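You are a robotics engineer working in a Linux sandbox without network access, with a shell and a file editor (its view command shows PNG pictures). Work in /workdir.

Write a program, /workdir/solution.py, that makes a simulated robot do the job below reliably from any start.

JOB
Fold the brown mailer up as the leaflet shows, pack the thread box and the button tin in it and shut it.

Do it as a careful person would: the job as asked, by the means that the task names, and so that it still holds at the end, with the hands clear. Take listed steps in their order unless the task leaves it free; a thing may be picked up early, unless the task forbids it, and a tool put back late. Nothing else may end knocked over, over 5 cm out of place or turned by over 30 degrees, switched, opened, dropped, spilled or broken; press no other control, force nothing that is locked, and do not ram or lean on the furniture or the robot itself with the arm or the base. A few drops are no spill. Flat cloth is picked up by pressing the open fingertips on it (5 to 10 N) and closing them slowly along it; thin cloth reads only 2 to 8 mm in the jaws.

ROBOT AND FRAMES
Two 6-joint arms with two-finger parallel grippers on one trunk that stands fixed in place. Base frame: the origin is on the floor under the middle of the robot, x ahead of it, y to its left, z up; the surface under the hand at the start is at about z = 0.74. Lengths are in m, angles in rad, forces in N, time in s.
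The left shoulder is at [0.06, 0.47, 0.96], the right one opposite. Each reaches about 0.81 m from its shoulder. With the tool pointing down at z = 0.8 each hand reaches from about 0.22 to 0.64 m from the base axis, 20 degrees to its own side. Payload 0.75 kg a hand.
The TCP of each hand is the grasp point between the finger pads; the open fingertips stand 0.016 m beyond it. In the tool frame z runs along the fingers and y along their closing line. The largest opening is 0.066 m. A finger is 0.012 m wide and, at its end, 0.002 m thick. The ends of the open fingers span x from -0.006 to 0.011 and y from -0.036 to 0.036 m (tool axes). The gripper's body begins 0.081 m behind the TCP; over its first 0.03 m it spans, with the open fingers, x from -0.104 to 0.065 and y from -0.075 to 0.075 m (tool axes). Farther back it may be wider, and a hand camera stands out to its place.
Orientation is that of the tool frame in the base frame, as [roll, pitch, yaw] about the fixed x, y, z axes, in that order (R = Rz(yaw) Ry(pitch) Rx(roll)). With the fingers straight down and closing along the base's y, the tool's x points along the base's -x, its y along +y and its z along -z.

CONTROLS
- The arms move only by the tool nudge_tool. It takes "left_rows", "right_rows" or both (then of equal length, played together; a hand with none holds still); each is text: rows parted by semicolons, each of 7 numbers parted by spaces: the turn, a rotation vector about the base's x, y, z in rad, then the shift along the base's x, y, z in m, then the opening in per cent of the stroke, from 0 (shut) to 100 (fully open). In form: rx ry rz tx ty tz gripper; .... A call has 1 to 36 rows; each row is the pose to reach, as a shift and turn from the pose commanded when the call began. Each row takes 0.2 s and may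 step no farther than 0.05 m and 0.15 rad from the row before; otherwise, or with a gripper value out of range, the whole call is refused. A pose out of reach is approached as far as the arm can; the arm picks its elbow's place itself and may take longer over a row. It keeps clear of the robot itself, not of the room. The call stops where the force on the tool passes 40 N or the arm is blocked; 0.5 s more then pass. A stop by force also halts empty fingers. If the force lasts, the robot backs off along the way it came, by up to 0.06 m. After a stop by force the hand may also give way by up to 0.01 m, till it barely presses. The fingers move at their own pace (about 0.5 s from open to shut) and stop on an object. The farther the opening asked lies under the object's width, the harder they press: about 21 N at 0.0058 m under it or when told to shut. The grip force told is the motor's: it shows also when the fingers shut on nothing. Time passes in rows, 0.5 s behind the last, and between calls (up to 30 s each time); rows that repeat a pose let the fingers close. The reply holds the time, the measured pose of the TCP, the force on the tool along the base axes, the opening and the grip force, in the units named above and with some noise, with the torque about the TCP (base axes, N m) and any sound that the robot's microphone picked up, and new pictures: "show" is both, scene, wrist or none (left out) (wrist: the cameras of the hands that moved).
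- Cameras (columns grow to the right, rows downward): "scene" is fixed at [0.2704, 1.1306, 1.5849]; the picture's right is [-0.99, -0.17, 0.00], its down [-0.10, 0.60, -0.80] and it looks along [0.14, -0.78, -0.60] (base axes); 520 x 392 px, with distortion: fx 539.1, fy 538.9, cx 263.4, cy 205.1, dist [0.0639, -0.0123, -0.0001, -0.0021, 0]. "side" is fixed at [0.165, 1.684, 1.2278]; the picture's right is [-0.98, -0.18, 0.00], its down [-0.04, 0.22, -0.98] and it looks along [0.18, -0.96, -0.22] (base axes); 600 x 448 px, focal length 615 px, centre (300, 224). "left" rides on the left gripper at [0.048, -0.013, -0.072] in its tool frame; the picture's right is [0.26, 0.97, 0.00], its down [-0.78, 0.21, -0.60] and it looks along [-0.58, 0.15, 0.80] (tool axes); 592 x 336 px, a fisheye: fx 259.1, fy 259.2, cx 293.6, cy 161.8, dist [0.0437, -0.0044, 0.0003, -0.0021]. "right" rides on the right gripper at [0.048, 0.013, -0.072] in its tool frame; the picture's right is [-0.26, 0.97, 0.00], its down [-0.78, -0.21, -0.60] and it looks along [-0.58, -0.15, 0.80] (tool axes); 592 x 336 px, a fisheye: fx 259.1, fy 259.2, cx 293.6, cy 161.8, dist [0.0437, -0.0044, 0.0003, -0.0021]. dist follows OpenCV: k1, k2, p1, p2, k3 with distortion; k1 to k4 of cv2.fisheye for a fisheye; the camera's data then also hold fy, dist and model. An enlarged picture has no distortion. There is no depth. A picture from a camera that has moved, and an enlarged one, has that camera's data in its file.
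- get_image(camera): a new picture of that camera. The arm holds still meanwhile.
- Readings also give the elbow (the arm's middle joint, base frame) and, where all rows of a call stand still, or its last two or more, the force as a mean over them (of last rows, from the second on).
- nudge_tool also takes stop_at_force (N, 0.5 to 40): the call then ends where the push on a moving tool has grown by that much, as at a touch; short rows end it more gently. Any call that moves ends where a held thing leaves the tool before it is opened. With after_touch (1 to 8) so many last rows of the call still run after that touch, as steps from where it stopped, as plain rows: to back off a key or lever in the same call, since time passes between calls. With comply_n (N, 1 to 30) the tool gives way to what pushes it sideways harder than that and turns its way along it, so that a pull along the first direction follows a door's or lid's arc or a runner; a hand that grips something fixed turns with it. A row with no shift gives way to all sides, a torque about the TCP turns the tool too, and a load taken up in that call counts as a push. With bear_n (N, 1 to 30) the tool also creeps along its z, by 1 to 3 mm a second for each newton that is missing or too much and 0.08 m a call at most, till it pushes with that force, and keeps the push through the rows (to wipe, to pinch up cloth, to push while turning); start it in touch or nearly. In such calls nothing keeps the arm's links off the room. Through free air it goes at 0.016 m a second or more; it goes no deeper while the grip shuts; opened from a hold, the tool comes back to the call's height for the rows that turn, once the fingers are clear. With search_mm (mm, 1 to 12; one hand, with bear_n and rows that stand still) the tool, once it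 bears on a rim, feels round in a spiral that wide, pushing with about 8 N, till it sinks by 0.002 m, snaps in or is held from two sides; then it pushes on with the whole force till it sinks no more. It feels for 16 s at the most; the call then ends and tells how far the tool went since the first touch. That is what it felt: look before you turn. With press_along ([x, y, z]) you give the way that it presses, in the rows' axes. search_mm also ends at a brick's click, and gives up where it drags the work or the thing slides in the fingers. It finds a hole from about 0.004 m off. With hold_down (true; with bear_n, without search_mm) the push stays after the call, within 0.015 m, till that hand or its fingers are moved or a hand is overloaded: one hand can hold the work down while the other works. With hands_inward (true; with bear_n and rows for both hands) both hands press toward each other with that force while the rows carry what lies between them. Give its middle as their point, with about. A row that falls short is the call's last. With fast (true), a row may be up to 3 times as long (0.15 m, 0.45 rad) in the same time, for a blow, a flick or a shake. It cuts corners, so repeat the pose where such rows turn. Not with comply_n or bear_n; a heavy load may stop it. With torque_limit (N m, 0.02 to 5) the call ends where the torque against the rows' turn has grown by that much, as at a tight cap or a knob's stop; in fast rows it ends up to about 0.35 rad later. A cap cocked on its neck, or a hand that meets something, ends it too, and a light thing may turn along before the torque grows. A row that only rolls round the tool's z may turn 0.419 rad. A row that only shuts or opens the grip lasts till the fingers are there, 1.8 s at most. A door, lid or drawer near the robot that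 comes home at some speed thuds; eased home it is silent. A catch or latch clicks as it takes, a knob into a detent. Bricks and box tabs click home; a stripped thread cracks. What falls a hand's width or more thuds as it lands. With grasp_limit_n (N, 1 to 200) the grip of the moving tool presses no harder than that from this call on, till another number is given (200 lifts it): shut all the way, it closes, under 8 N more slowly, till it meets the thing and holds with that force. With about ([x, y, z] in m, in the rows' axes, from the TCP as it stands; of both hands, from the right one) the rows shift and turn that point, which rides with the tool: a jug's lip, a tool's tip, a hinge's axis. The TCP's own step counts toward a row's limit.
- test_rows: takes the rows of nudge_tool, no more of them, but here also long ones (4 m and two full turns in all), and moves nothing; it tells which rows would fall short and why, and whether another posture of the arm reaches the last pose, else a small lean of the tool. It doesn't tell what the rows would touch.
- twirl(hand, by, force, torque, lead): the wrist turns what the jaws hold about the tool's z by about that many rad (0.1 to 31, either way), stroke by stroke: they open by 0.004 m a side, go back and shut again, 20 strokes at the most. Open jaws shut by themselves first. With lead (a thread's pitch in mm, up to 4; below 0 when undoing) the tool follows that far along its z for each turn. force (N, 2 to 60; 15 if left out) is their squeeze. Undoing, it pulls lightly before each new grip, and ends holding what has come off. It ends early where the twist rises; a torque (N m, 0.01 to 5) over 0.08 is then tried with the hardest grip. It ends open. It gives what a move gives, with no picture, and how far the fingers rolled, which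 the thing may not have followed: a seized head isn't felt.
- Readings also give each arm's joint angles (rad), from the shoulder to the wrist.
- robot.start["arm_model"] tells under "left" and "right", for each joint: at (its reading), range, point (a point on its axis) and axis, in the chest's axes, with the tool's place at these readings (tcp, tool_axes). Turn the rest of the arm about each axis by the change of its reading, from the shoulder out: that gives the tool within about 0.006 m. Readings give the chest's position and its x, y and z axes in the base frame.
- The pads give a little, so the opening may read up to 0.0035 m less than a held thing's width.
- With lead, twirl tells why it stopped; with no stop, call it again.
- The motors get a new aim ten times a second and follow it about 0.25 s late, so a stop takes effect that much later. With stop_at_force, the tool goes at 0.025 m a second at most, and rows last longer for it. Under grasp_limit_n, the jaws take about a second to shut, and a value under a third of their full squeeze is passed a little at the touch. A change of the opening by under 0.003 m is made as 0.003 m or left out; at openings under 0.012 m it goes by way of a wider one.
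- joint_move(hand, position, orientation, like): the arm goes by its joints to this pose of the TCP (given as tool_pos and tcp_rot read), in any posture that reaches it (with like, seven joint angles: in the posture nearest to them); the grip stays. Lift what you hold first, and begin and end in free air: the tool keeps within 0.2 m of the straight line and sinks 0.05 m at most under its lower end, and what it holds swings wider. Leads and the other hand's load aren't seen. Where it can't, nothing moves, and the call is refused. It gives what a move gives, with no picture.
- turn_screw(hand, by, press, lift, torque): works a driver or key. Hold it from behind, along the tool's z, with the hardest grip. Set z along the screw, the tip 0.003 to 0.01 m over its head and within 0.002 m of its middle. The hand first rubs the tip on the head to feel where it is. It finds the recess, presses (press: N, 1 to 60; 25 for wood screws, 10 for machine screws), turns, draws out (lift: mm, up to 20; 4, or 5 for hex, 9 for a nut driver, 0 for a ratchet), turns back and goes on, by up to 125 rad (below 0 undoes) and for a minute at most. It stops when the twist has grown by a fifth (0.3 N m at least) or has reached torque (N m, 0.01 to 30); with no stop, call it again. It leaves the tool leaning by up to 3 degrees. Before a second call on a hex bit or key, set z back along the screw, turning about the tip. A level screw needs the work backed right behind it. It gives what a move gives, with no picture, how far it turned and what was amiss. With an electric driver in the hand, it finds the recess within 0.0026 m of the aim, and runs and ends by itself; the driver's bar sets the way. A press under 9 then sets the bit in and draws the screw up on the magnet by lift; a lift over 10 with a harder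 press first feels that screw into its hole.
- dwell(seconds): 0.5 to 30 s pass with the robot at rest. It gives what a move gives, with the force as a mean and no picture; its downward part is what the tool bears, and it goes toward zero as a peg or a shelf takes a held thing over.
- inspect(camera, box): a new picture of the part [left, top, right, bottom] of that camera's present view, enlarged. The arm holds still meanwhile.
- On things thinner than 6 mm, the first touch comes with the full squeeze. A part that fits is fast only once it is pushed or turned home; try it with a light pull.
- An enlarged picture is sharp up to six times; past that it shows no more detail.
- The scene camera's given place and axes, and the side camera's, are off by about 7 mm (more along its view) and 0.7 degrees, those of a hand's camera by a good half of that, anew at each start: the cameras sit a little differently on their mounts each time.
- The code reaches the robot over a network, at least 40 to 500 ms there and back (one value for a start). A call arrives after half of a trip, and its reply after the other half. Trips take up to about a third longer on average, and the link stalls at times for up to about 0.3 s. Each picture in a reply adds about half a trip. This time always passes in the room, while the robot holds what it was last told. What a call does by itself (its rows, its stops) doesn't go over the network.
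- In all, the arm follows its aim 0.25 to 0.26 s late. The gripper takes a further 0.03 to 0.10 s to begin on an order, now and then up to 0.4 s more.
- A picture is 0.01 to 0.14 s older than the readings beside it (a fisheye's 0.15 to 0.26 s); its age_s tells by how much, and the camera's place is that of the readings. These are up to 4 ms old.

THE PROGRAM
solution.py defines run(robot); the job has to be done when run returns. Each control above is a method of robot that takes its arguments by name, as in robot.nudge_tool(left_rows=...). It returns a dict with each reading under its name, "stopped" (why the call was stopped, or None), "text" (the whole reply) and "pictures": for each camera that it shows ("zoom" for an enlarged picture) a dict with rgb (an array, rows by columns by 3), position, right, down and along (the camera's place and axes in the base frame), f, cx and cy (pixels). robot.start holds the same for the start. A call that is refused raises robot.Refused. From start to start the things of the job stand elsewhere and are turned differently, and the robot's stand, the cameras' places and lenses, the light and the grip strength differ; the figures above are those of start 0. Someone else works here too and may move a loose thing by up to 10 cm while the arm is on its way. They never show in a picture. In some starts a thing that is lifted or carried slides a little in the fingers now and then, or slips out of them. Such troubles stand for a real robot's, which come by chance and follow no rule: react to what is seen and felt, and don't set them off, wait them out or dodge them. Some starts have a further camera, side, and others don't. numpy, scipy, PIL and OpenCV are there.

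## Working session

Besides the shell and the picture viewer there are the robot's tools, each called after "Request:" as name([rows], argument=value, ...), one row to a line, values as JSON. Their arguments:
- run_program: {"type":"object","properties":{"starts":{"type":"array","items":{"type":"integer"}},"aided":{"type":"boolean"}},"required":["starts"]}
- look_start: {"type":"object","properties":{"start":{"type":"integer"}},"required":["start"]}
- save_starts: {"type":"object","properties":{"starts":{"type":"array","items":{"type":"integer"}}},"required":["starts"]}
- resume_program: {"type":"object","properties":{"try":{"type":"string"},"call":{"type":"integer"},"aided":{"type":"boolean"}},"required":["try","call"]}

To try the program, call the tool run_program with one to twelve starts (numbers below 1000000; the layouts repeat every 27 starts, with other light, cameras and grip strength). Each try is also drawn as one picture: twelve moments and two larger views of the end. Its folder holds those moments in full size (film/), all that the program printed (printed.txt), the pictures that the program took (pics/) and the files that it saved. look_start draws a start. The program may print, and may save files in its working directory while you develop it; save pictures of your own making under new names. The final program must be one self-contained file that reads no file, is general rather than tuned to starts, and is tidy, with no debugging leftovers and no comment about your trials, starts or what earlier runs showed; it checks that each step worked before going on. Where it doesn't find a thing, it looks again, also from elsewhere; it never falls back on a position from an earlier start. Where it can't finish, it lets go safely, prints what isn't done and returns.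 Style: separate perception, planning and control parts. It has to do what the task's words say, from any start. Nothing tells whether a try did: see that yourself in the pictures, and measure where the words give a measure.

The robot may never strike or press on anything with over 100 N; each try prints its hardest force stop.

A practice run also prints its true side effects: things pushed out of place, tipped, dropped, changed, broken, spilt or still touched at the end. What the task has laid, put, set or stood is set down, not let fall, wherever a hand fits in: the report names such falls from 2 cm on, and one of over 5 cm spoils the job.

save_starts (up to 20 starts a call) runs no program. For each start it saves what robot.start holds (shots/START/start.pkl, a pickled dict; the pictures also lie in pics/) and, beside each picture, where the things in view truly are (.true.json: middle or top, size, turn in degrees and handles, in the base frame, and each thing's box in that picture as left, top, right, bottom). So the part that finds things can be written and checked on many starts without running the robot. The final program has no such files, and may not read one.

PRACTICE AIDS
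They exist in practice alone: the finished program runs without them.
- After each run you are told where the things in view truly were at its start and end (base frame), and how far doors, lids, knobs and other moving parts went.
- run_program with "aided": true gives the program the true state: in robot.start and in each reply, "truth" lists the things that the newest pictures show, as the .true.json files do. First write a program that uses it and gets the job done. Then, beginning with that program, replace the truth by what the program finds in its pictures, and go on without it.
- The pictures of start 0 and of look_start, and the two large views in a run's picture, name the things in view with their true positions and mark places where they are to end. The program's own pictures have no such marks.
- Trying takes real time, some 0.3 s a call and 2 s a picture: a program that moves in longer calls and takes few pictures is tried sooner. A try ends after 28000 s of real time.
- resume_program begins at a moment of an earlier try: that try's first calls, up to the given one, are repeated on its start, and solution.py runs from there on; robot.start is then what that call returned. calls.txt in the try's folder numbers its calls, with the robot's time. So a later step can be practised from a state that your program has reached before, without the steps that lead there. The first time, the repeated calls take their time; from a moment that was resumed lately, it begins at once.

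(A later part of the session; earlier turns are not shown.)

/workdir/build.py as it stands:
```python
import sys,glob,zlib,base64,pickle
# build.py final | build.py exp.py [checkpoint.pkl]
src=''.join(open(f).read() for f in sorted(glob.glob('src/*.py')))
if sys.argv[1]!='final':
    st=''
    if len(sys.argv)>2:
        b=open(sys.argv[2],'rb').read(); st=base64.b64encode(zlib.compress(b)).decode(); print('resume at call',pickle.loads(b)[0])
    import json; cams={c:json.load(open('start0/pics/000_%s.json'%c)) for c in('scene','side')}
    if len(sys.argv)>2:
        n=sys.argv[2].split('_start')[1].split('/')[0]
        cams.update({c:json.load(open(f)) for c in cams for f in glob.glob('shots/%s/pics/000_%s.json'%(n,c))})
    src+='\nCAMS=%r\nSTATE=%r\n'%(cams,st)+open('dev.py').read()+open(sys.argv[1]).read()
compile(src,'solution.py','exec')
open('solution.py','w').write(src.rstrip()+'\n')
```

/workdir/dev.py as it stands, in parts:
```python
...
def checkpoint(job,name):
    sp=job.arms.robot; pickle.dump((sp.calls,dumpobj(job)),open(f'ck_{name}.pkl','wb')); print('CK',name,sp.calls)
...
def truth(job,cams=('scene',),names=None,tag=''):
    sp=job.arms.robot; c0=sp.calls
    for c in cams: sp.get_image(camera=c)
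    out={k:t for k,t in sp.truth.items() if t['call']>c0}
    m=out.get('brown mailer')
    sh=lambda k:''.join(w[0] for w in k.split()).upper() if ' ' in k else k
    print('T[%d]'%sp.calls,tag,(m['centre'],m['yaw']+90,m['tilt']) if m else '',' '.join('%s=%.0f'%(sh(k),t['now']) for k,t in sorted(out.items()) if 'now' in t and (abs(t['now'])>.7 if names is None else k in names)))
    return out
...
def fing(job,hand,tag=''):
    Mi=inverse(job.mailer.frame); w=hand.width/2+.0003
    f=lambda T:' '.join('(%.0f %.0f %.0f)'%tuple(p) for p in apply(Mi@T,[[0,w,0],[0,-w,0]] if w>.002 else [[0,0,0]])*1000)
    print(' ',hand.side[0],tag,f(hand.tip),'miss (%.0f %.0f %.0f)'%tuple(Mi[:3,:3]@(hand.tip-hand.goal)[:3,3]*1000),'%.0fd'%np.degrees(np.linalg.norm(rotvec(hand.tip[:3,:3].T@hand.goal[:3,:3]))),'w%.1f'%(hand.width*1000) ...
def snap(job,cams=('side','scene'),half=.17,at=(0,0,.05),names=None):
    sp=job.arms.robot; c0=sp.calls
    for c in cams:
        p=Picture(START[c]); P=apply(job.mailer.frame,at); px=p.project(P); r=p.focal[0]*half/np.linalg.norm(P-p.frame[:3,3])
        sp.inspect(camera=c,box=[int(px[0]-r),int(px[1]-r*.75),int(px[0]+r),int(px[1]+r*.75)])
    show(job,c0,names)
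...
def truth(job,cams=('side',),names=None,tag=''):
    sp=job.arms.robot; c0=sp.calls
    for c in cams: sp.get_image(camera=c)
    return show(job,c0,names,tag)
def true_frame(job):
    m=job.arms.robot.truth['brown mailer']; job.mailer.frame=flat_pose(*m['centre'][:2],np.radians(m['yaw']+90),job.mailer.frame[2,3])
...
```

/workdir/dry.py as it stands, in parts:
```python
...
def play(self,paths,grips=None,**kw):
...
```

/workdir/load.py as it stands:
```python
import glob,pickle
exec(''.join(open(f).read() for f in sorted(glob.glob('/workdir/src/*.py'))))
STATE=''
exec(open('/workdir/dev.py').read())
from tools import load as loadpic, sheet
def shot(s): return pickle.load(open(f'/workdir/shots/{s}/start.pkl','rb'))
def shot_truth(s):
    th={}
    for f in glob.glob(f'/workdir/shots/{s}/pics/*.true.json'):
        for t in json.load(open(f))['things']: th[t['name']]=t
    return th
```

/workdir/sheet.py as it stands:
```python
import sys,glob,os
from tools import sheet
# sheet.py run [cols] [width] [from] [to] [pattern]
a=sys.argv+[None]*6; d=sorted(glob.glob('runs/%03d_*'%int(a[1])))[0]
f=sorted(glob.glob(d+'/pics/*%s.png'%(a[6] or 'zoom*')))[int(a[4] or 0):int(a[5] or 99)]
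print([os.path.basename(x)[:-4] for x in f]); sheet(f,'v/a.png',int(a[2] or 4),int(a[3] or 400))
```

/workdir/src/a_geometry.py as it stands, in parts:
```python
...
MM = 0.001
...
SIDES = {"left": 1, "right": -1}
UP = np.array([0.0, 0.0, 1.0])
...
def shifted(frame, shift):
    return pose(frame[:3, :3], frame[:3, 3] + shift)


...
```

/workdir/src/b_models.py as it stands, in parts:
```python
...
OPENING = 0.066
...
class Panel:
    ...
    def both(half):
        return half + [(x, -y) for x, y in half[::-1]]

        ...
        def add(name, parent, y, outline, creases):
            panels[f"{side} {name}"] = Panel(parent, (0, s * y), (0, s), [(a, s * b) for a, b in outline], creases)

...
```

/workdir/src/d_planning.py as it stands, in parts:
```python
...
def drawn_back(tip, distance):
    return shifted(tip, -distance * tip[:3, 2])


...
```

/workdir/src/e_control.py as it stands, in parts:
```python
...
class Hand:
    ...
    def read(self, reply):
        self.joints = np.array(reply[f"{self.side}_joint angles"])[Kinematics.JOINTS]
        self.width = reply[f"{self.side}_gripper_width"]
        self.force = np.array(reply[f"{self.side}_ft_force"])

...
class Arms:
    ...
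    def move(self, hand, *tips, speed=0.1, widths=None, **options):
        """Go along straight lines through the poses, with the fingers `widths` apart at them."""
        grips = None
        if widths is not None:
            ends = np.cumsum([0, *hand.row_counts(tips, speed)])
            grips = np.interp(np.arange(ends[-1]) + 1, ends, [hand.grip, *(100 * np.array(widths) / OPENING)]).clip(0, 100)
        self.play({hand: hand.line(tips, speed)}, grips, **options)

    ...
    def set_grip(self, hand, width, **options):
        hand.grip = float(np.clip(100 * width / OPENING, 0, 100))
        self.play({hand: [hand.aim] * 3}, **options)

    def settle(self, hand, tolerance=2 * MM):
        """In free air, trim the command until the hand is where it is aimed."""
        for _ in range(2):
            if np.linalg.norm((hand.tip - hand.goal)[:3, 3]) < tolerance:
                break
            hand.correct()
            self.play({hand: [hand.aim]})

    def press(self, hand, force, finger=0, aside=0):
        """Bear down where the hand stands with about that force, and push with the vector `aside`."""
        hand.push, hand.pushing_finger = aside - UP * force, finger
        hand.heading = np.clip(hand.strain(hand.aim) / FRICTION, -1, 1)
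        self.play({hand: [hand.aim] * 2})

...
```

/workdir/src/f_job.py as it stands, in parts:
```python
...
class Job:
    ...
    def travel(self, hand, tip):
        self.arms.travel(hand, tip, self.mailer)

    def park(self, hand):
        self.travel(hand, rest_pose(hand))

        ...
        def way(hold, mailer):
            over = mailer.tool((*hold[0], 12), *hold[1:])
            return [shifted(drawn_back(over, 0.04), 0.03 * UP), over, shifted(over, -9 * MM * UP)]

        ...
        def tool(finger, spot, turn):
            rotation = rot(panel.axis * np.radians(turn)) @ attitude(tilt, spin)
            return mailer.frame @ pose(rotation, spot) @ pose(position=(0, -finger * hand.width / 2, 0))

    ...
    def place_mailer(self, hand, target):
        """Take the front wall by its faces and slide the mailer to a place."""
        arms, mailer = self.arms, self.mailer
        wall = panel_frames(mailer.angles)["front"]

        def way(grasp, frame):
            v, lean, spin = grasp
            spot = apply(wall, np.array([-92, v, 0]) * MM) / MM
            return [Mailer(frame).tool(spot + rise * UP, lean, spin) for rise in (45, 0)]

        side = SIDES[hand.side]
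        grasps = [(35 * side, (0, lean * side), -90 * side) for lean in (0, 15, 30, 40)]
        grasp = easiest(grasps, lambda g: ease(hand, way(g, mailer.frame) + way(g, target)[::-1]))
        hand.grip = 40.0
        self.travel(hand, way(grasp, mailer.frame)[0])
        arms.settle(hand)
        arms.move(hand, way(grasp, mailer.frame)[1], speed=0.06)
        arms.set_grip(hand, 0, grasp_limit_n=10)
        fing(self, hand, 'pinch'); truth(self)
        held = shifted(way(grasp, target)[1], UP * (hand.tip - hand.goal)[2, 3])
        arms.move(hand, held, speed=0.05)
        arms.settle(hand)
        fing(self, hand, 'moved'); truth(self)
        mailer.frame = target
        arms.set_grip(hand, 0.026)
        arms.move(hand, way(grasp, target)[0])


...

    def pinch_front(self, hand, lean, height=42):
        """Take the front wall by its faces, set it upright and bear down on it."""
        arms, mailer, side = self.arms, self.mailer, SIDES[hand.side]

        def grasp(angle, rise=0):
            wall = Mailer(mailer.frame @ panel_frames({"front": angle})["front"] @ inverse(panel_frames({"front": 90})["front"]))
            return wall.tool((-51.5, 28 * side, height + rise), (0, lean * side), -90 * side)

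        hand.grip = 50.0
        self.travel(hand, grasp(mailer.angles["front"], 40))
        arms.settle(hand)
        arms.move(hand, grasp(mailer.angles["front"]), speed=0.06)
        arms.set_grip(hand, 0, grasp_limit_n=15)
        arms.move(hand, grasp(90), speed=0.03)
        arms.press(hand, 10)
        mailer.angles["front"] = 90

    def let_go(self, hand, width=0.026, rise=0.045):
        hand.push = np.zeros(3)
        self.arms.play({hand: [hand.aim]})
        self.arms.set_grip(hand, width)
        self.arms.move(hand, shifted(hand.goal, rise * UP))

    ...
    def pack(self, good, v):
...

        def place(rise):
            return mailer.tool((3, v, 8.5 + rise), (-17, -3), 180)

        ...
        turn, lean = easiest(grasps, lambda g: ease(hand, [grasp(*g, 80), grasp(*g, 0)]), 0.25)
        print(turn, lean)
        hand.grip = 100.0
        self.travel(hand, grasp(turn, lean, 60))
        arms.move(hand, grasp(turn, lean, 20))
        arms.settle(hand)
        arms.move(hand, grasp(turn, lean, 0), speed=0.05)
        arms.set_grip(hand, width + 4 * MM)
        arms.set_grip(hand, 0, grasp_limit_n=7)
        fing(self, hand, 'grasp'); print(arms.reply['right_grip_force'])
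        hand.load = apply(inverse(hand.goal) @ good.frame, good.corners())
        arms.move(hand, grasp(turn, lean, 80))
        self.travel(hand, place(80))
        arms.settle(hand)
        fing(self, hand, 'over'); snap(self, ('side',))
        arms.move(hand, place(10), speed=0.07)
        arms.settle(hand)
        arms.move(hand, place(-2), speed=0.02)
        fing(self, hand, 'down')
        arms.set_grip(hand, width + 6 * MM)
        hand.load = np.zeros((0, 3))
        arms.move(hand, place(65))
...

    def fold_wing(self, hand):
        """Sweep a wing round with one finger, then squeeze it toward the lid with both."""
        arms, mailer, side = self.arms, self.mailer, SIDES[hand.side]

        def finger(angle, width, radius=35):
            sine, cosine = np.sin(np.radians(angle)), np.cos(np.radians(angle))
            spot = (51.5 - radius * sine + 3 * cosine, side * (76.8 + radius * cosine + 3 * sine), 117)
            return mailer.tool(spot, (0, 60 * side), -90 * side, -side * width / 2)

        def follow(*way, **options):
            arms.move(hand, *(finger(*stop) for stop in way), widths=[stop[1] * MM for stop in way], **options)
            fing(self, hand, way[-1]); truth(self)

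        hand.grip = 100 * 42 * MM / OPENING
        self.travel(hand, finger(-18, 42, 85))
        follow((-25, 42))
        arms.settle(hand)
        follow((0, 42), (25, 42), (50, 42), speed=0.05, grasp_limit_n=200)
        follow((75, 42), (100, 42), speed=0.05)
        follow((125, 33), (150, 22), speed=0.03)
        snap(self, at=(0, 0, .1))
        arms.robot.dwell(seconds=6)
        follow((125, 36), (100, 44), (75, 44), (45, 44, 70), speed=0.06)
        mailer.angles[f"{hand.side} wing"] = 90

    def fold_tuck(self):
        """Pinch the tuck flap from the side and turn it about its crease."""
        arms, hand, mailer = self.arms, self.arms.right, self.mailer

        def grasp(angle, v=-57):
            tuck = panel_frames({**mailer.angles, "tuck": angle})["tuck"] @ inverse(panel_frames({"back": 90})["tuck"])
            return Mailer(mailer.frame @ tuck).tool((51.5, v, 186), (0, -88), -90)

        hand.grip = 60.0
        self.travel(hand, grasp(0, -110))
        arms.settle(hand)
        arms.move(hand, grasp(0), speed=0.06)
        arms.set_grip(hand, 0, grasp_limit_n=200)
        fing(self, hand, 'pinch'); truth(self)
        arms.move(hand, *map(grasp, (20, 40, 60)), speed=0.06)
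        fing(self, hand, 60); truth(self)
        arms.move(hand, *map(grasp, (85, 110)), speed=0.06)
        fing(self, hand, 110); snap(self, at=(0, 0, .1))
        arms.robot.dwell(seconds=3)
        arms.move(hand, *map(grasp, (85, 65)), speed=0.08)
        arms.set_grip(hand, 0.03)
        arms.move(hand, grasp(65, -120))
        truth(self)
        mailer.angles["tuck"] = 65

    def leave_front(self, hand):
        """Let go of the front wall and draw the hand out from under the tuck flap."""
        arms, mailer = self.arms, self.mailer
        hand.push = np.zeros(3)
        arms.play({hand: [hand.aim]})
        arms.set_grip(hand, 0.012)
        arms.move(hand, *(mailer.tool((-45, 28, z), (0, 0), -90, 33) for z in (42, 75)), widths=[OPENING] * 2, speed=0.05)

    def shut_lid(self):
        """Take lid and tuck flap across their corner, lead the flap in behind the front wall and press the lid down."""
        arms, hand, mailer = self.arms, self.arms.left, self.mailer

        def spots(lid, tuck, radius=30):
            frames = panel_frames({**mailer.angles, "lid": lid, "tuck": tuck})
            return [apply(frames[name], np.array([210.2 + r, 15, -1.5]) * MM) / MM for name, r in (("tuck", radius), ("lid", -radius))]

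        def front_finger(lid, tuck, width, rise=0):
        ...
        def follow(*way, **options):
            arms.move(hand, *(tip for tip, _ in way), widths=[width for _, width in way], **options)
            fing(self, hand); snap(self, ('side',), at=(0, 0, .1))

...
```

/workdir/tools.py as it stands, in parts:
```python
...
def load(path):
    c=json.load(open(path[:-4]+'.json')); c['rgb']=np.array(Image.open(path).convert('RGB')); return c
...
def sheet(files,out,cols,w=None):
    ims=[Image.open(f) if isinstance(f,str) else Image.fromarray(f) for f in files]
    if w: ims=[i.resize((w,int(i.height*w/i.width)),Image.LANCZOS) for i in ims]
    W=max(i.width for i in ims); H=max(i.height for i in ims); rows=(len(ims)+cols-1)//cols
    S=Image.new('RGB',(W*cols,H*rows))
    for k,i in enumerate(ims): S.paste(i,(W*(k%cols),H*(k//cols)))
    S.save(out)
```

```bash
cd /workdir; ls runs | tail -3; cat runs/056_start20/printed.txt | cut -c1-260 | head -48; python3 sheet.py 56 4 400
```

```text
054_start20
055_start20
056_start20
T[424]  (359 96 741 y1 t0) BW=89 FW=89 LIW=85 LLW=16 LOW=90 LWT=94 RFE=90 ROW=90 RWT=81
180 17
  r grasp (50 -276 10) (68 -319 10) miss (2 1 -1) 0d w45.1 F(-0 -0 3) 4.7
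  r over (1 -47 83) (2 -1 84) miss (-2 -3 -5) 1d w45.1 F(8 18 -3) T[437]  (361 99 741 y3 t0) BW=90 FW=89 LIW=85 LOW=90 LWT=94 RBE=90 RFE=90 RIW=98 ROW=90 RWT=81
  r down (7 -40 12) (7 6 15) miss (4 4 7) 1d w45.3 F(-3 -5 5) T[445]  (362 101 741 y3 t0) BW=90 FW=89 LIW=85 LWT=94 RBE=90 RFE=90 RIW=98 ROW=90 RWT=81
    thread box 445 [ 12.7 -15.2  12. ] -178.0 0
    button tin 445 [  95.5 -374.7   12. ] 38.0 0
  r pushed (3 -50 9) (2 16 13) miss (-1 0 2) 1d w66.0 F(-2 -5 2) T[451]  (361 95 741 y4 t0) BW=90 FW=89 LIW=85 LWT=94 RBE=90 RFE=89 RIW=98 ROW=90 RWT=81
    thread box 451 [ 5.7 42.9 12. ] 170.0 0
    button tin 451 [  95.5 -374.7   12. ] 38.0 0
0 17
  r grasp (106 -399 6) (74 -357 6) miss (-6 -3 -4) 1d w52.4 F(-3 -1 2) 6.8
  r over (4 -51 82) (3 2 84) miss (0 -1 -5) 1d w52.4 F(10 23 -2) T[465]  (361 95 741 y4 t0) BW=90 FW=89 LIW=85 LWT=94 RBE=90 RFE=89 RIW=98 ROW=90 RWT=81
  r down (5 -52 5) (5 1 8) miss (2 -2 -0) 0d w52.4 F(0 2 3) T[471]  (361 95 741 y4 t0) BW=90 FW=89 LIW=85 LWT=94 RBE=90 RFE=89 RIW=98 ROW=90 RWT=81
    thread box 471 [ 5.7 42.9 12. ] 170.0 0
    button tin 471 [  7.6 -23.1  11. ] 1.0 0
CK packed 471
T[479]  (363 95 744 y4 t3) BW=90 FW=90 LIW=85 LOW=90 LWT=94 RBE=90 RFE=89 RIW=98 ROW=90 RWT=81
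  l (-25, 42) (113 105 117) (70 105 117) miss (1 -2 0) 1d w42.4 F(4 -1 -2) T[482]  (363 95 743 y4 t2) BW=90 FW=90 LBE=89 LLW=16 LWT=94 RBE=89 RFE=89 RIW=98 ROW=90 RWT=81
  l (50, 42) (73 105 119) (30 105 118) miss (4 4 1) 1d w42.3 F(9 -0 -5) T[486]  (363 95 743 y4 t2) BW=90 FW=90 LBE=89 LIW=85 LLW=33 LOW=90 LWT=94 RBE=90 RFE=90 RIW=98 ROW=90 RWT=81
  l (100, 42) (73 84 120) (30 82 119) miss (14 9 2) 2d w42.1 F(-3 9 4) T[488]  (364 94 745 y4 t4) BW=91 FW=91 LBE=90 LLW=33 LOW=90 LWT=94 lid=10 RBE=90 RFE=90 RIW=98 ROW=90 RWT=81
  l (150, 22) (68 56 119) (45 55 119) miss (14 8 2) 2d w21.6 F(-4 8 3) T[490]  (364 93 746 y3 t5) BW=91 FW=91 LBE=90 LLW=24 LWT=94 lid=7 RBE=90 RFE=90 RIW=98 ROW=90 RWT=81
T[492]  (364 93 746 y3 t5) BW=91 FW=91 LBE=90 LLW=24 LWT=94 lid=7 RBE=90 RFE=90 RIW=98 ROW=90 RWT=81
  l (45, 44, 70) (47 127 120) (3 127 119) miss (-1 -1 3) 1d w43.5 F(7 -3 -6) T[495]  (356 98 744 y9 t3) BW=91 FW=90 LBE=90 LIW=85 LLW=21 LOW=90 LWT=94 RBE=90 RFE=90 RIW=98 ROW=90 RWT=81
T[500]  (357 95 741 y7 t0) BW=91 FW=90 LBE=90 LIW=85 LLW=21 LOW=90 LWT=94 RIW=98 RWT=81
CK lwing 500
T[508]  (357 96 742 y7 t0) BW=91 FW=90 LBE=90 LIW=85 LLW=21 LOW=90 LWT=94 RFE=90 RIW=98 ROW=90 RWT=81
  r pinch (53 -56 189) miss (2 1 3) 1d w1.8 F(-5 -5 4) T[514]  (357 96 741 y7 t0) BW=90 FW=90 LBE=90 LIW=85 LOW=90 LWT=94 RFE=90 RIW=98 RWT=81
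  r 60 (24 -56 175) miss (-3 1 3) 1d w1.9 F(1 1 5) T[516]  (358 96 741 y7 t0) BW=89 FW=90 LBE=89 LIW=85 LOW=90 LWT=94 RFE=90 RIW=98 RWT=81 TF=57
  r 110 (24 -56 149) miss (-2 1 -0) 1d w1.9 F(-9 -6 7) T[519]  (358 97 741 y7 t0) BW=89 FW=90 LBE=89 LIW=85 LOW=90 LWT=94 RFE=90 RIW=98 RLW=-8 RWT=81 TF=108
T[524]  (358 97 742 y8 t0) BW=89 FW=90 LBE=89 LIW=85 LOW=90 LWT=94 RFE=90 RIW=98 ROW=90 RWT=81
  r (-25, 42) (69 -106 115) (111 -106 115) miss (0 2 -2) 0d w41.8 F(-9 -5 3) T[527]  (358 97 742 y8 t0) BW=89 FW=90 LBE=89 LIW=85 LOW=90 LWT=94 RBE=89 RFE=90 RIW=98 RWT=81
  r (50, 42) (34 -110 116) (76 -111 116) miss (8 -9 -1) 1d w41.5 F(12 3 -5) T[531]  (357 97 743 y8 t2) BW=91 FW=90 LBE=90 LIW=85 LOW=90 LWT=94 RBE=90 RFE=90 RIW=98 RLW=18 ROW=90 RWT=81
  r (100, 42) (36 -88 121) (78 -90 121) miss (19 -16 4) 3d w41.4 F(-5 -9 2) T[533]  (357 98 744 y8 t3) BW=91 FW=91 LBE=90 LIW=85 LOW=90 LWT=94 lid=7 RBE=90 RIW=98 RLW=24 ROW=90 RWT=81
  r (150, 22) (48 -59 121) (70 -60 121) miss (17 -12 4) 2d w21.3 F(-3 -7 3) T[535]  (357 98 743 y8 t2) BW=91 FW=91 LBE=90 LIW=85 LOW=90 LWT=94 lid=8 RBE=90 RIW=98 RLW=22 RWT=81 TF=62
T[537]  (357 99 743 y8 t2) BW=91 FW=91 LBE=90 LIW=85 LOW=90 LWT=94 lid=8 RBE=90 RIW=98 RLW=22 RWT=81 TF=62
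  r (45, 44, 70) (6 -132 117) (50 -132 117) miss (2 -3 0) 0d w43.7 F(10 5 -5) T[540]  (347 90 742 y1 t0) BW=91 FW=91 LBE=90 LIW=85 LOW=90 LWT=94 lid=7 RBE=90 RFE=90 RLW=18 ROW=90 RWT=81
T[545]  (352 97 741 y6 t0) BW=91 FW=90 LBE=90 LIW=85 LLW=21 LOW=90 LWT=94 RFE=90 RIW=98 RWT=81 TF=59
CK flaps 545
  l  (69 13 145) (11 14 160) miss (2 -1 4) 1d w59.5 F(10 -8 1) T[550]  (352 97 741 y6 t0) BW=91 FW=90 LBE=90 LIW=85 LLW=21 LOW=90 LWT=94 lid=6 RIW=98 RLW=8 RWT=81 TF=82
  l  (28 14 131) (-8 14 138) miss (1 -1 7) 1d w35.5 F(-7 8 3) T[552]  (352 97 741 y6 t0) BW=91 FW=90 LBE=90 LIW=85 LLW=21 LOW=90 LWT=94 lid=17 RIW=98 RLW=8 RWT=81 TF=103
  l  (3 14 116) (-28 14 104) miss (4 -1 10) 1d w32.5 F(4 -8 4) T[554]  (351 97 741 y7 t0) BW=91 FW=90 LBE=90 LIW=84 LLW=13 LOW=90 LWT=95 lid=39 RIW=93 RLW=3 RWT=87 TF=118
  l  (-15 14 93) (-41 14 73) miss (-2 -1 7) 1d w32.4 F(0 -3 7) T[556]  (351 98 742 y6 t0) BW=91 FW=90 LBE=90 LIW=84 LLW=-6 LOW=90 LWT=95 lid=62 RFE=89 RLW=-6 RWT=95 TF=117
  l  (-10 14 84) (-74 14 65) miss (7 -1 11) 1d w66.0 F(-1 8 4) T[558]  (351 99 742 y6 t0) BW=91 FW=89 LBE=90 LIW=84 LLW=-10 LOW=90 LWT=95 lid=68 RFE=89 RIW=84 RWT=95 TF=104
  l  (-15 14 67) (-81 14 61) miss (3 -1 9) 1d w66.0 F(-4 9 4) T[560]  (351 99 742 y6 t0) BW=91 FW=89 LBE=89 LIW=84 LLW=-22 LOW=90 LWT=95 lid=84 RFE=89 RIW=84 RWT=95 TF=96
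  l  (-20 17 60) (-87 17 56) miss (-3 2 3) 1d w66.0 F(2 -2 14) T[563]  (344 104 741 y6 t0) BW=91 FW=89 LBE=89 LIW=84 LLW=-25 LOW=89 LWT=95 lid=89 RFE=89 RIW=84 RWT=95 TF=90
  l  (-17 15 124) (-84 16 118) miss (1 1 3) 1d w66.0 F(1 -0 -6) T[565]  (344 104 742 y6 t0) BW=91 FW=89 LIW=84 LLW=-20 LOW=90 LWT=95 lid=80 RFE=89 RIW=84 RLW=-20 RWT=95 TF=98
T[568]  (344 104 742 y6 t0) BW=91 FW=89 LBE=89 LIW=84 LLW=-20 LOW=90 LWT=95 lid=80 RLW=-20 RWT=95 TF=98
['493_zoom', '509_zoom', '538_zoom', '564_zoom', '565_zoom', '593_zoom', '594_zoom', '611_zoom', '612_zoom', '626_zoom', '628_zoom', '630_zoom', '632_zoom', '634_zoom', '636_zoom', '641_zoom', '643_zoom', '644_zoom']
```

View /workdir/v/a.png

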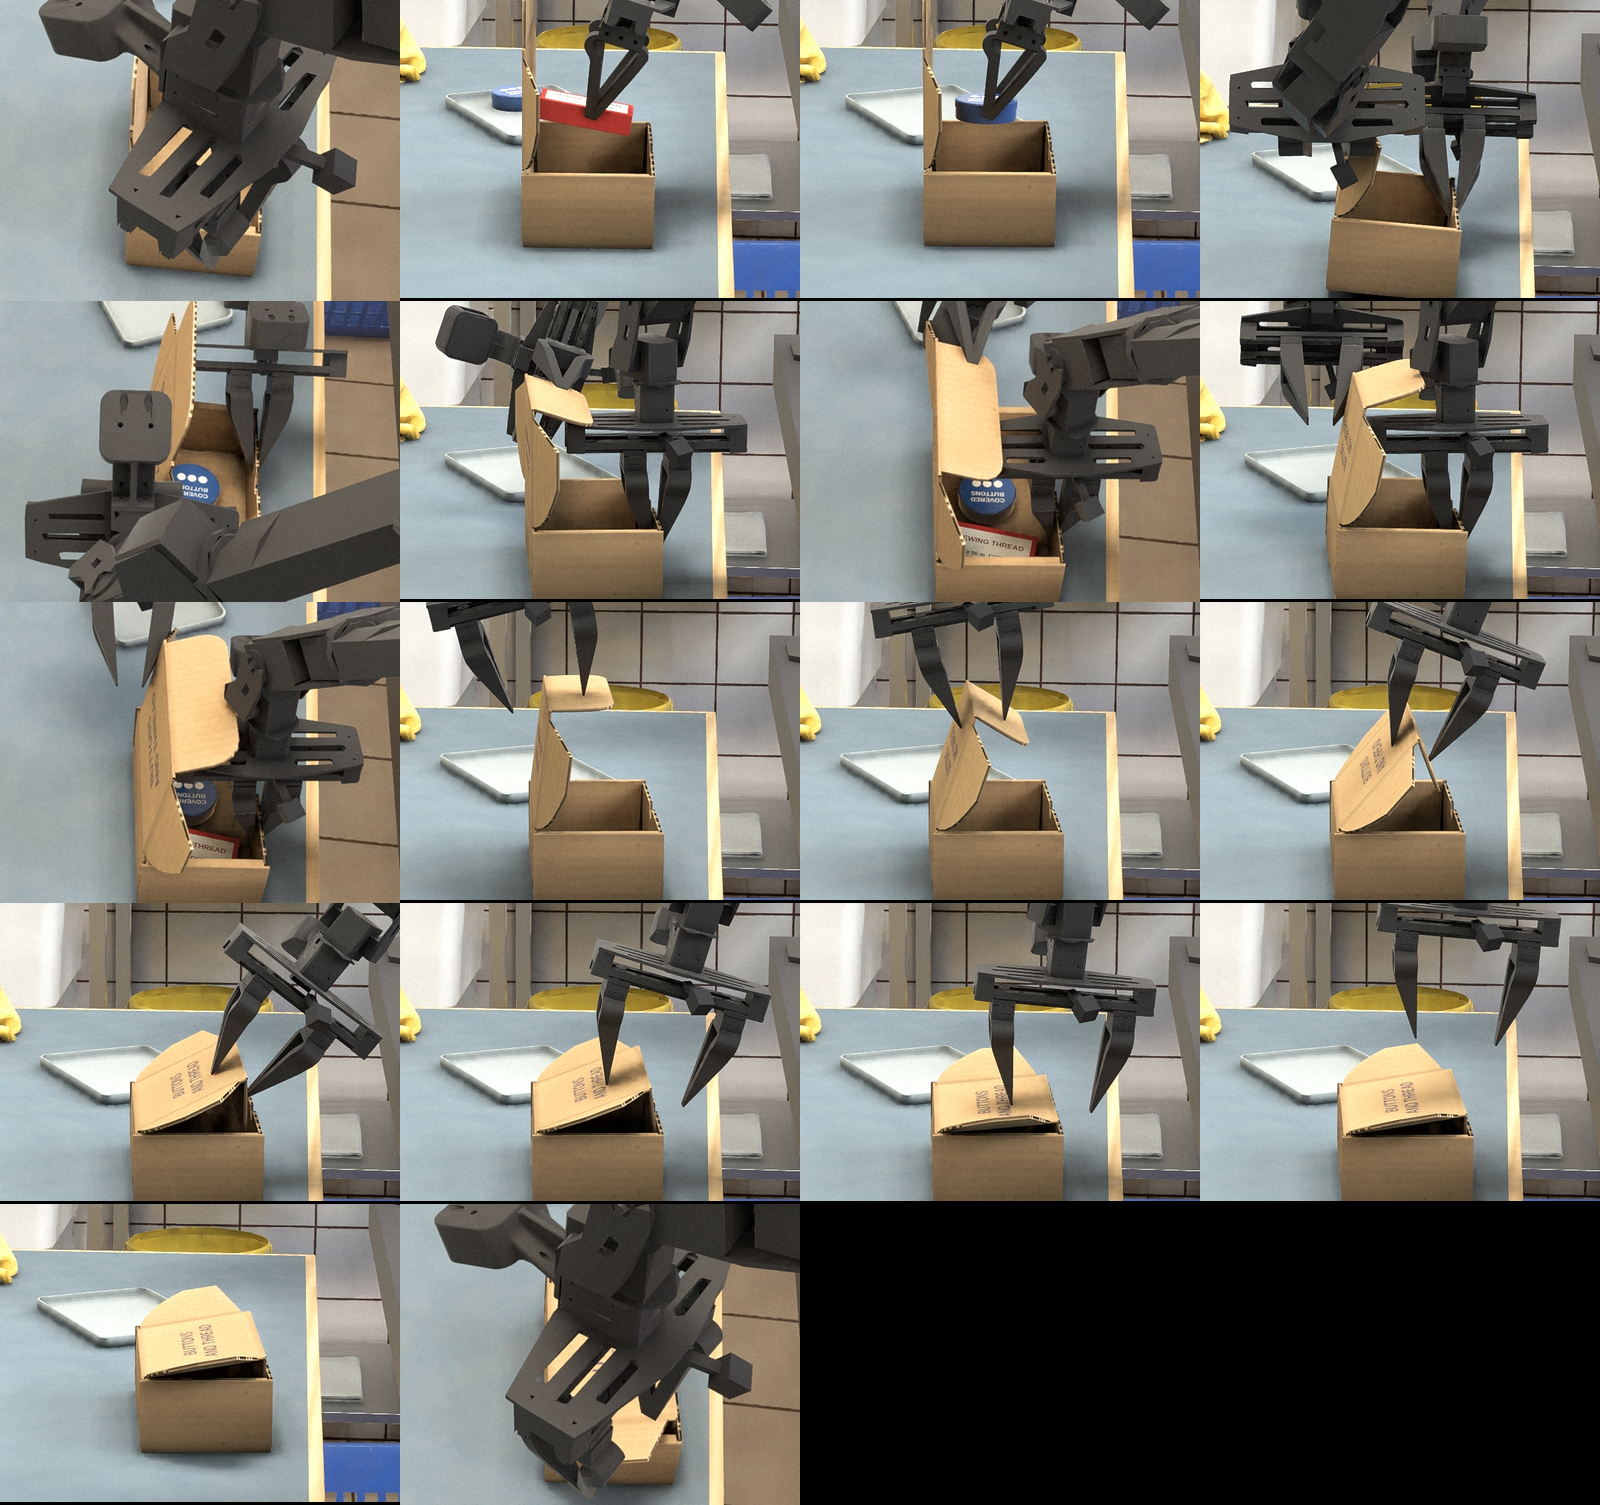

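```bash
cd /workdir
python3 - <<'E'
from PIL import Image
from tools import sheet
import numpy as np,json
d='runs/056_start20/pics/'
def c(n,b): 
    i=Image.open(d+n+'_zoom.png'); W,H=i.size; return np.array(i.crop((int(b[0]*W),int(b[1]*H),int(b[2]*W),int(b[3]*H))).resize((640,560),Image.LANCZOS).convert('RGB'))
sheet([c('564',(.25,.5,.55,.85)),c('626',(.27,.5,.57,.85))],'v/a.png',2)
from load import *
log=pickle.load(open('runs/056_start20/log.pkl','rb'))
for e in log:
    if e['call'] in(445,482,486,488,531,533,545,554,556):
        print(e['call'],[(t['name'][13:],np.array(t['centre'])*1000,np.array(t['size'])*1000,t.get('now')) for t in e['r'].get('truth',[]) if 'wing' in t['name'] or t['name'].endswith('lid')])
seen=set()
for s in range(3):
  for k,t in shot_truth(s).items():
    if k not in seen and 'size' in t and 'left' in k or k.endswith(('lid','flap','back wall')) and k not in seen: seen.add(k); print(k,t['size'])
E
```

```text
Traceback (most recent call last):
  File "<stdin>", line 12, in <module>
KeyError: 'size'
```

View /workdir/v/a.png

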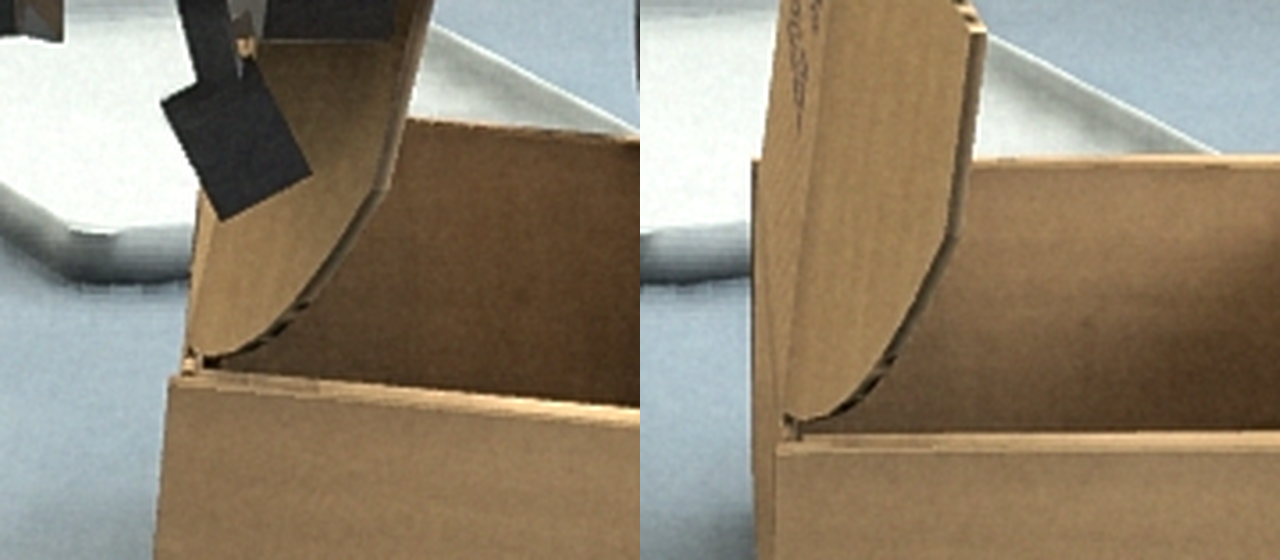

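```bash
cd /workdir; python3 - <<'E'
s=open('/workdir/src/f_job.py').read()
a=s.index("    def fold_wing"); b=s.index("    def fold_tuck")
s=s[:a]+'''    def pinch_side(self, hand, u, lean, spin):
        """Take a finished side wall by its faces and bear down on it."""
        arms, side = self.arms, SIDES[hand.side]
        high, low = (self.mailer.tool((u, side * 84, z), lean, spin) for z in (70, 38))
        high = shifted(high, (low - high)[:3, 3] - 0.036 * low[:3, 2])
        hand.grip = 45.0
        self.travel(hand, high)
        arms.settle(hand)
        arms.move(hand, low, speed=0.06)
        arms.set_grip(hand, 0, grasp_limit_n=200)
        arms.press(hand, 12)

    def fold_wing(self, hand):
        """Sweep a wing round with one finger, then squeeze it toward the lid with both."""
        arms, mailer, side = self.arms, self.mailer, SIDES[hand.side]

        def finger(angle, radius, lead, width):
            sine, cosine = np.sin(np.radians(angle)), np.cos(np.radians(angle))
            spot = (51.5 - radius * sine - lead * cosine, side * (76.8 + radius * cosine - lead * sine), 114)
            return mailer.tool(spot, (0, 60 * side), -90 * side, -side * width / 2)

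        def follow(*way, **options):
            arms.move(hand, *(finger(*stop) for stop in way), widths=[stop[-1] * MM for stop in way], **options)
            fing(self, hand, way[-1]); truth(self, ('scene', 'side'), WATCH)

        hand.grip = 100 * 50 * MM / OPENING
        self.travel(hand, finger(0, 85, -20, 50))
        follow((0, 43, -16, 50))
        arms.settle(hand)
        follow((0, 43, 0, 50), (25, 43, 9, 50), speed=0.05, grasp_limit_n=200)
        follow((50, 43, 12, 54), speed=0.05)
        follow((75, 42, 12, 54), speed=0.05)
        follow((100, 40, 10, 46), speed=0.05)
        follow((125, 37, 5, 33), speed=0.03)
        follow((150, 35, 0, 21), speed=0.03)
        snap(self, at=(0, 0, .1), names=WATCH)
        arms.robot.dwell(seconds=6)
        follow((125, 36, -3, 38), (100, 38, -3, 48), (75, 42, -6, 50), (45, 75, -3, 50), speed=0.06)
        mailer.angles[f"{hand.side} wing"] = 90

'''+s[b:]
a=s.index("    def leave_front"); b=s.index("    def shut_lid")
s=s[:a]+s[b:]
s=s.replace("def pinch_front(self, hand, lean, height=42)","def pinch_front(self, hand, lean)").replace("28 * side, height + rise)","28 * side, 42 + rise)")
s=s.replace('''        def place(rise):
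            return mailer.tool((3, v, 8.5 + rise), (-17, -3), 180)''','''        def place(rise, u=0):
            return mailer.tool((u, v, 8.5 + rise), (-17, -3), 180)''')
s=s.replace('''        self.travel(hand, place(80))
        arms.settle(hand)''','''        self.travel(hand, place(90, -22))
        arms.move(hand, place(70))
        arms.settle(hand)''').replace("grasp_limit_n=7)","grasp_limit_n=10)")
s=s.replace("snap(self, ('side',), at=(0, 0, .1))","snap(self, ('side',), at=(0, 0, .1), names=WATCH)")
s=s.replace('''    def let_go(self, hand, width=0.026, rise=0.045):
        hand.push = np.zeros(3)
        self.arms.play({hand: [hand.aim]})
        self.arms.set_grip(hand, width)
        self.arms.move(hand, shifted(hand.goal, rise * UP))''','''    def let_go(self, hand, width=0.026, way=0.045):
        hand.push = np.zeros(3)
        self.arms.play({hand: [hand.aim]})
        self.arms.set_grip(hand, width)
        self.arms.move(hand, drawn_back(hand.goal, way))''')
open('/workdir/src/f_job.py','w').write(s)
e=open('exp.py').read()
open('exp_pack.py','w').write(e)
E
echo "WATCH=('lid','LLW','RLW','TF')" >> dev.py
cat > exp.py <<'E'
def experiment(job):
    A=job.arms; L,R=A.left,A.right; M=job.mailer
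    job.pinch_side(R,0,(-17,0),180); truth(job); true_frame(job)
    job.fold_wing(L); job.let_go(R); job.park(R); truth(job); true_frame(job)
    checkpoint(job,'lwing')
    job.pinch_side(L,-22,(-22,6),0); truth(job); true_frame(job)
    job.fold_tuck(); job.fold_wing(R); job.park(R); job.let_go(L); truth(job); true_frame(job)
    checkpoint(job,'flaps')
    job.shut_lid(); job.park(L); snap(job)
E
python3 dry.py exp.py runs/056_start20/ck_packed.pkl -f | cut -c1-200; python3 build.py exp.py runs/056_start20/ck_packed.pkl
```

```text
pinch_side 1193 right margin 0.38 gap 238 f+/RO:-1 f+/RT:-1 f+/RI:2 f+/RFE:-1 f+/RBE:-1 f-/RO:3 f-/RT:-1 f-/RI:-1 f-/RFE:-0 f-/RBE:-0
pinch_side 1194 right margin 0.38 gap 238 f+/RO:-1 f+/RT:-1 f+/RI:2 f+/RFE:-1 f+/RBE:-1 f-/RO:3 f-/RT:-1 f-/RI:-1 f-/RFE:-0 f-/RBE:-0
fold_wing 1213 left margin 0.60 gap 120 f-/LW:-1
fold_wing 1221 left margin 0.53 gap 66 f+/lid:-1 f+/LW:-1
let_go 1034 right margin 0.38 gap 138 f+/RO:-1 f+/RT:-1 f+/RI:2 f+/RFE:-1 f+/RBE:-1 f-/RO:3 f-/RT:-1 f-/RI:-1 f-/RFE:-0 f-/RBE:-0
pinch_side 1193 left margin 0.36 gap 399 f+/LO:-1 f+/LT:-1 f+/LI:2 f+/LFE:-1 f-/LO:2 f-/LT:-1 f-/LI:-1 f-/LFE:-1
pinch_side 1194 left margin 0.36 gap 399 f+/LO:-1 f+/LT:-1 f+/LI:2 f+/LFE:-1 f-/LO:2 f-/LT:-1 f-/LI:-1 f-/LFE:-1
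fold_tuck 1236 right margin 0.45 gap 117 f+/tuck:-1 f-/tuck:-1
fold_tuck 1238 right margin 0.45 gap 97 f+/tuck:-1 f-/tuck:1
fold_tuck 1240 right margin 0.40 gap 90 f-/RW:-1
fold_tuck 1243 right margin 0.41 gap 90 f-/RW:-1
fold_tuck 1244 right margin 0.46 gap 89 f+/tuck:4
fold_wing 1213 right margin 0.49 gap 138 f+/RW:-1
fold_wing 1221 right margin 0.49 gap 90 f-/lid:-1 f-/RW:-1
let_go 1034 left margin 0.36 gap 399 f+/LO:-1 f+/LT:-1 f+/LI:2 f+/LFE:-1 f-/LO:2 f-/LT:-1 f-/LI:-1 f-/LFE:-1
shut_lid 1274 left margin 0.60 gap 279 f-/tuck:-1
shut_lid 1275 left margin 0.63 gap 267 f-/tuck:-1 f+/lid:-1 f+/tuck:-1
shut_lid 1276 left margin 0.67 gap 261 f+/lid:3 f+/tuck:-1
shut_lid 1278 left margin 0.71 gap 276 f-/front:2
shut_lid 1279 left margin 0.72 gap 276 rail/tuck:-1
shut_lid 1280 left margin 0.72 gap 279 rail/tuck:-1
shut_lid 1284 left margin 0.74 gap 259 rail/tuck:-1 f+/tuck:0
experiment 9 left margin 0.84 gap 275 f+/tuck:-1
done 116 s
resume at call 471
```

Request:
resume_program(try="056_start20", call=471, aided=true)

```text
start 20: the program ran to its end; ended at 1063 s after 121 calls; force stops 0; side effects: none; picture: runs/057_start20/film.png
truly, at the start (base frame, m): brown mailer middle [0.335, 0.095, 0.741], turned -80.0 degrees; thread box middle [0.421, -0.202, 0.753], turned 24.0 degrees; brown mailer inside top [0.339, 0.095, 0.743], turned -80.0 degrees; button tin middle [0.461, -0.277, 0.752], turned 38.0 degrees; brown mailer back wall middle [0.415, 0.109, 0.741], turned to -0.0 degrees (shut 90.0, open 0.0); brown mailer front wall middle [0.256, 0.08, 0.741], turned to -0.0 degrees (shut 90.0, open 0.0); brown mailer left outer wall middle [0.314, 0.211, 0.741], turned to -0.0 degrees (shut 90.0, open 0.0); brown mailer right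 outer wall middle [0.356, -0.022, 0.741], turned to -0.0 degrees (shut 90.0, open 0.0); brown mailer left back ear middle [0.394, 0.214, 0.741], turned to 0.0 degrees (shut 90.0, open 0.0); brown mailer left front ear middle [0.238, 0.186, 0.741], turned to -0.0 degrees (shut 90.0, open 0.0); brown mailer right back ear middle [0.432, 0.003, 0.741], turned to 0.0 degrees (shut 90.0, open 0.0); brown mailer right front ear middle [0.276, -0.025, 0.741], turned to -0.0 degrees (shut 90.0, open 0.0); brown mailer left wall top middle [0.308, 0.243, 0.741], turned to -0.0 degrees (shut 90.0, open 0.0); brown mailer right wall top middle [0.362, -0.054, 0.741], turned to -0.0 degrees (shut 90.0, open 0.0); brown mailer lid middle [0.493, 0.123, 0.741], turned to -0.0 degrees (shut 90.0, open 0.0); brown mailer left inner wall middle [0.303, 0.275, 0.741], turned to -0.0 degrees (shut 90.0, open 0.0)
truly, at the end (base frame, m): brown mailer middle [0.341, 0.106, 0.742], turned -87.0 degrees; thread box middle [0.34, 0.151, 0.752], turned 170.0 degrees; brown mailer inside top [0.345, 0.106, 0.743], turned -87.0 degrees; button tin middle [0.342, 0.083, 0.752], turned 0.0 degrees; brown mailer left lid wing middle [0.338, 0.184, 0.823], turned to 87.6 degrees (shut 90.0, open 0.0); brown mailer left wall top middle [0.337, 0.191, 0.8], turned to 93.6 degrees (shut 90.0, open 0.0); brown mailer tuck flap middle [0.319, 0.105, 0.899], turned to -32.2 degrees (shut 90.0, open 0.0); brown mailer left outer wall middle [0.336, 0.194, 0.771], turned to 89.5 degrees (shut 90.0, open 0.0); brown mailer left inner wall middle [0.337, 0.187, 0.771], turned to 85.7 degrees (shut 90.0, open 0.0); brown mailer lid middle [0.358, 0.107, 0.837], turned to 42.4 degrees (shut 90.0, open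 0.0); goods tray middle [0.44, -0.237, 0.746], turned 28.0 degrees; brown mailer back wall middle [0.392, 0.108, 0.771], turned to 90.5 degrees (shut 90.0, open 0.0); brown mailer front wall middle [0.289, 0.103, 0.771], turned to 89.4 degrees (shut 90.0, open 0.0); brown mailer right lid wing middle [0.366, 0.009, 0.84], turned to -12.0 degrees (shut 90.0, open 0.0); brown mailer right wall top middle [0.345, 0.021, 0.8], turned to 94.9 degrees (shut 90.0, open 0.0); brown mailer right inner wall middle [0.345, 0.025, 0.771], turned to 84.4 degrees (shut 90.0, open 0.0)
truly, parts that move: brown mailer back wall turns from 90 (shut) to 0 (open) degrees: -0 at the start, -0 to 91.3 on the way, 90.5 at the end; brown mailer front wall turns from 90 (shut) to 0 (open) degrees: -0 at the start, -0 to 89.5 on the way, 89.4 at the end; brown mailer left outer wall turns from 90 (shut) to 0 (open) degrees: -0 at the start, -0 to 89.6 on the way, 89.5 at the end; brown mailer right outer wall turns from 90 (shut) to 0 (open) degrees: -0 at the start, -0 to 90.3 on the way, 89.6 at the end; brown mailer left back ear turns from 90 (shut) to 0 (open) degrees: 0 at the start, 0 to 0 on the way, 0 at the end; brown mailer left front ear turns from 90 (shut) to 0 (open) degrees: -0 at the start, -0 to 89.5 on the way, 89.4 at the end; brown mailer right back ear turns from 90 (shut) to 0 (open) degrees: 0 at the start, 0 to 89.5 on the way, 89.5 at the end; brown mailer right front ear turns from 90 (shut) to 0 (open) degrees: -0 at the start, -0 to 90 on the way, 89.4 at the end
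26 -55 153) miss (-0 2 4) 1d w0.0 F(-4 -4 5) T[530]  (359 97 752 y4 t7) FW=90 LFE=89 LIW=85 LLW=88 LOW=90 LWT=96 RBE=90 RIW=98 RLW=-2 RWT=82
T[535]  (359 97 752 y4 t7) BW=89 FW=90 LFE=89 LIW=85 LLW=88 LOW=90 LWT=96 RBE=90 ROW=90 RWT=82
  r (0, 43, -16, 50) (67 -120 112) (118 -120 112) miss (-0 -1 -2) 0d w49.9 F(-8 -5 4) T[539]  (359 97 752 y4 t7) LLW=88 lid=-1 RLW=-2
  r (25, 43, 9, 50) (22 -113 108) (73 -113 108) miss (-2 -1 -6) 0d w49.9 F(9 6 -6) T[543]  (359 97 752 y4 t7) LLW=88 RLW=-2
  r (50, 43, 12, 54) (9 -98 108) (62 -98 107) miss (-2 -3 -7) 1d w52.9 F(7 4 -6) T[546]  (359 97 752 y4 t7) LLW=88 RLW=-2
  r (75, 42, 12, 54) (9 -76 114) (63 -76 114) miss (1 0 0) 0d w52.9 F(-7 -6 3) T[549]  (359 98 752 y4 t7) LLW=88 RLW=-2
  r (100, 40, 10, 46) (13 -60 114) (60 -60 114) miss (-0 0 0) 0d w46.0 F(-7 -6 3) T[552]  (359 98 752 y4 t7) LLW=88 lid=-1 RLW=-2
  r (125, 37, 5, 33) (25 -52 114) (59 -52 114) miss (1 -1 -0) 0d w33.1 F(-6 -6 3) T[555]  (359 98 752 y4 t7) LLW=88 lid=1 RLW=-1
  r (150, 35, 0, 21) (34 -46 114) (56 -46 115) miss (0 0 0) 0d w21.5 F(-8 -7 3) T[558]  (359 98 752 y4 t7) LLW=88 lid=1 RLW=-1
T[560]  (359 98 752 y4 t7) LLW=88 lid=1 RLW=-1
  r (45, 75, -3, 50) (-0 -134 111) (49 -133 111) miss (-1 -2 -3) 1d w48.4 F(8 6 -6) T[564]  (358 98 752 y4 t7) LLW=88 RLW=-1
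T[569]  (357 98 742 y4 t0) BW=90 FW=90 LFE=89 LIW=85 LLW=87 LOW=90 LWT=95 RFE=90 RIW=98 RWT=82
CK flaps 569
  l  (64 14 142) (7 16 157) miss (-3 0 1) 1d w58.9 F(11 -11 -1) T[574]  (357 98 742 y4 t0) LLW=87 lid=1 RLW=-1 TF=0
  l  (27 16 129) (-8 16 136) miss (0 1 5) 1d w35.2 F(-7 9 -0) T[576]  (336 97 741 y8 t0) LLW=87 lid=3 RLW=-1 TF=0
  l  (-1 11 119) (-32 11 107) miss (-0 -4 14) 2d w32.5 F(3 -9 7) T[578]  (326 96 741 y9 t0) LLW=87 lid=20 RLW=-1 TF=5
  l  (-15 7 100) (-42 8 79) miss (-3 -7 13) 3d w33.4 F(-1 -6 12) T[580]  (327 97 751 y9 t11) LLW=88 lid=61 TF=-12
  l  (-14 11 83) (-78 12 65) miss (2 -3 10) 2d w66.0 F(-3 6 8) T[582]  (340 100 741 y7 t0) LLW=88 lid=64 TF=-6
  l  (-19 11 70) (-85 12 63) miss (-1 -3 11) 1d w66.0 F(-6 8 9) T[584]  (340 100 742 y7 t0) LLW=89 lid=79 TF=-44
  l  (-23 14 61) (-90 15 56) miss (-5 -0 3) 1d w66.0 F(4 -6 11) T[587]  (337 103 741 y6 t0) BW=91 FW=90 LFE=89 LIW=86 LLW=89 LOW=90 LWT=94 lid=89 RFE=89 RIW=84 RWT=95 TF=-58
  l  (-20 14 124) (-86 15 118) miss (-2 -0 3) 1d w66.0 F(0 -1 -6) T[589]  (341 103 742 y5 t0) LLW=88 lid=55 RLW=-12 TF=-32
T[592]  (341 106 742 y3 t0) BW=90 FW=89 LFE=89 LIW=86 LLW=88 LOW=90 LWT=94 lid=42 RLW=-12 RWT=95 TF=-32
CK end 592
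```

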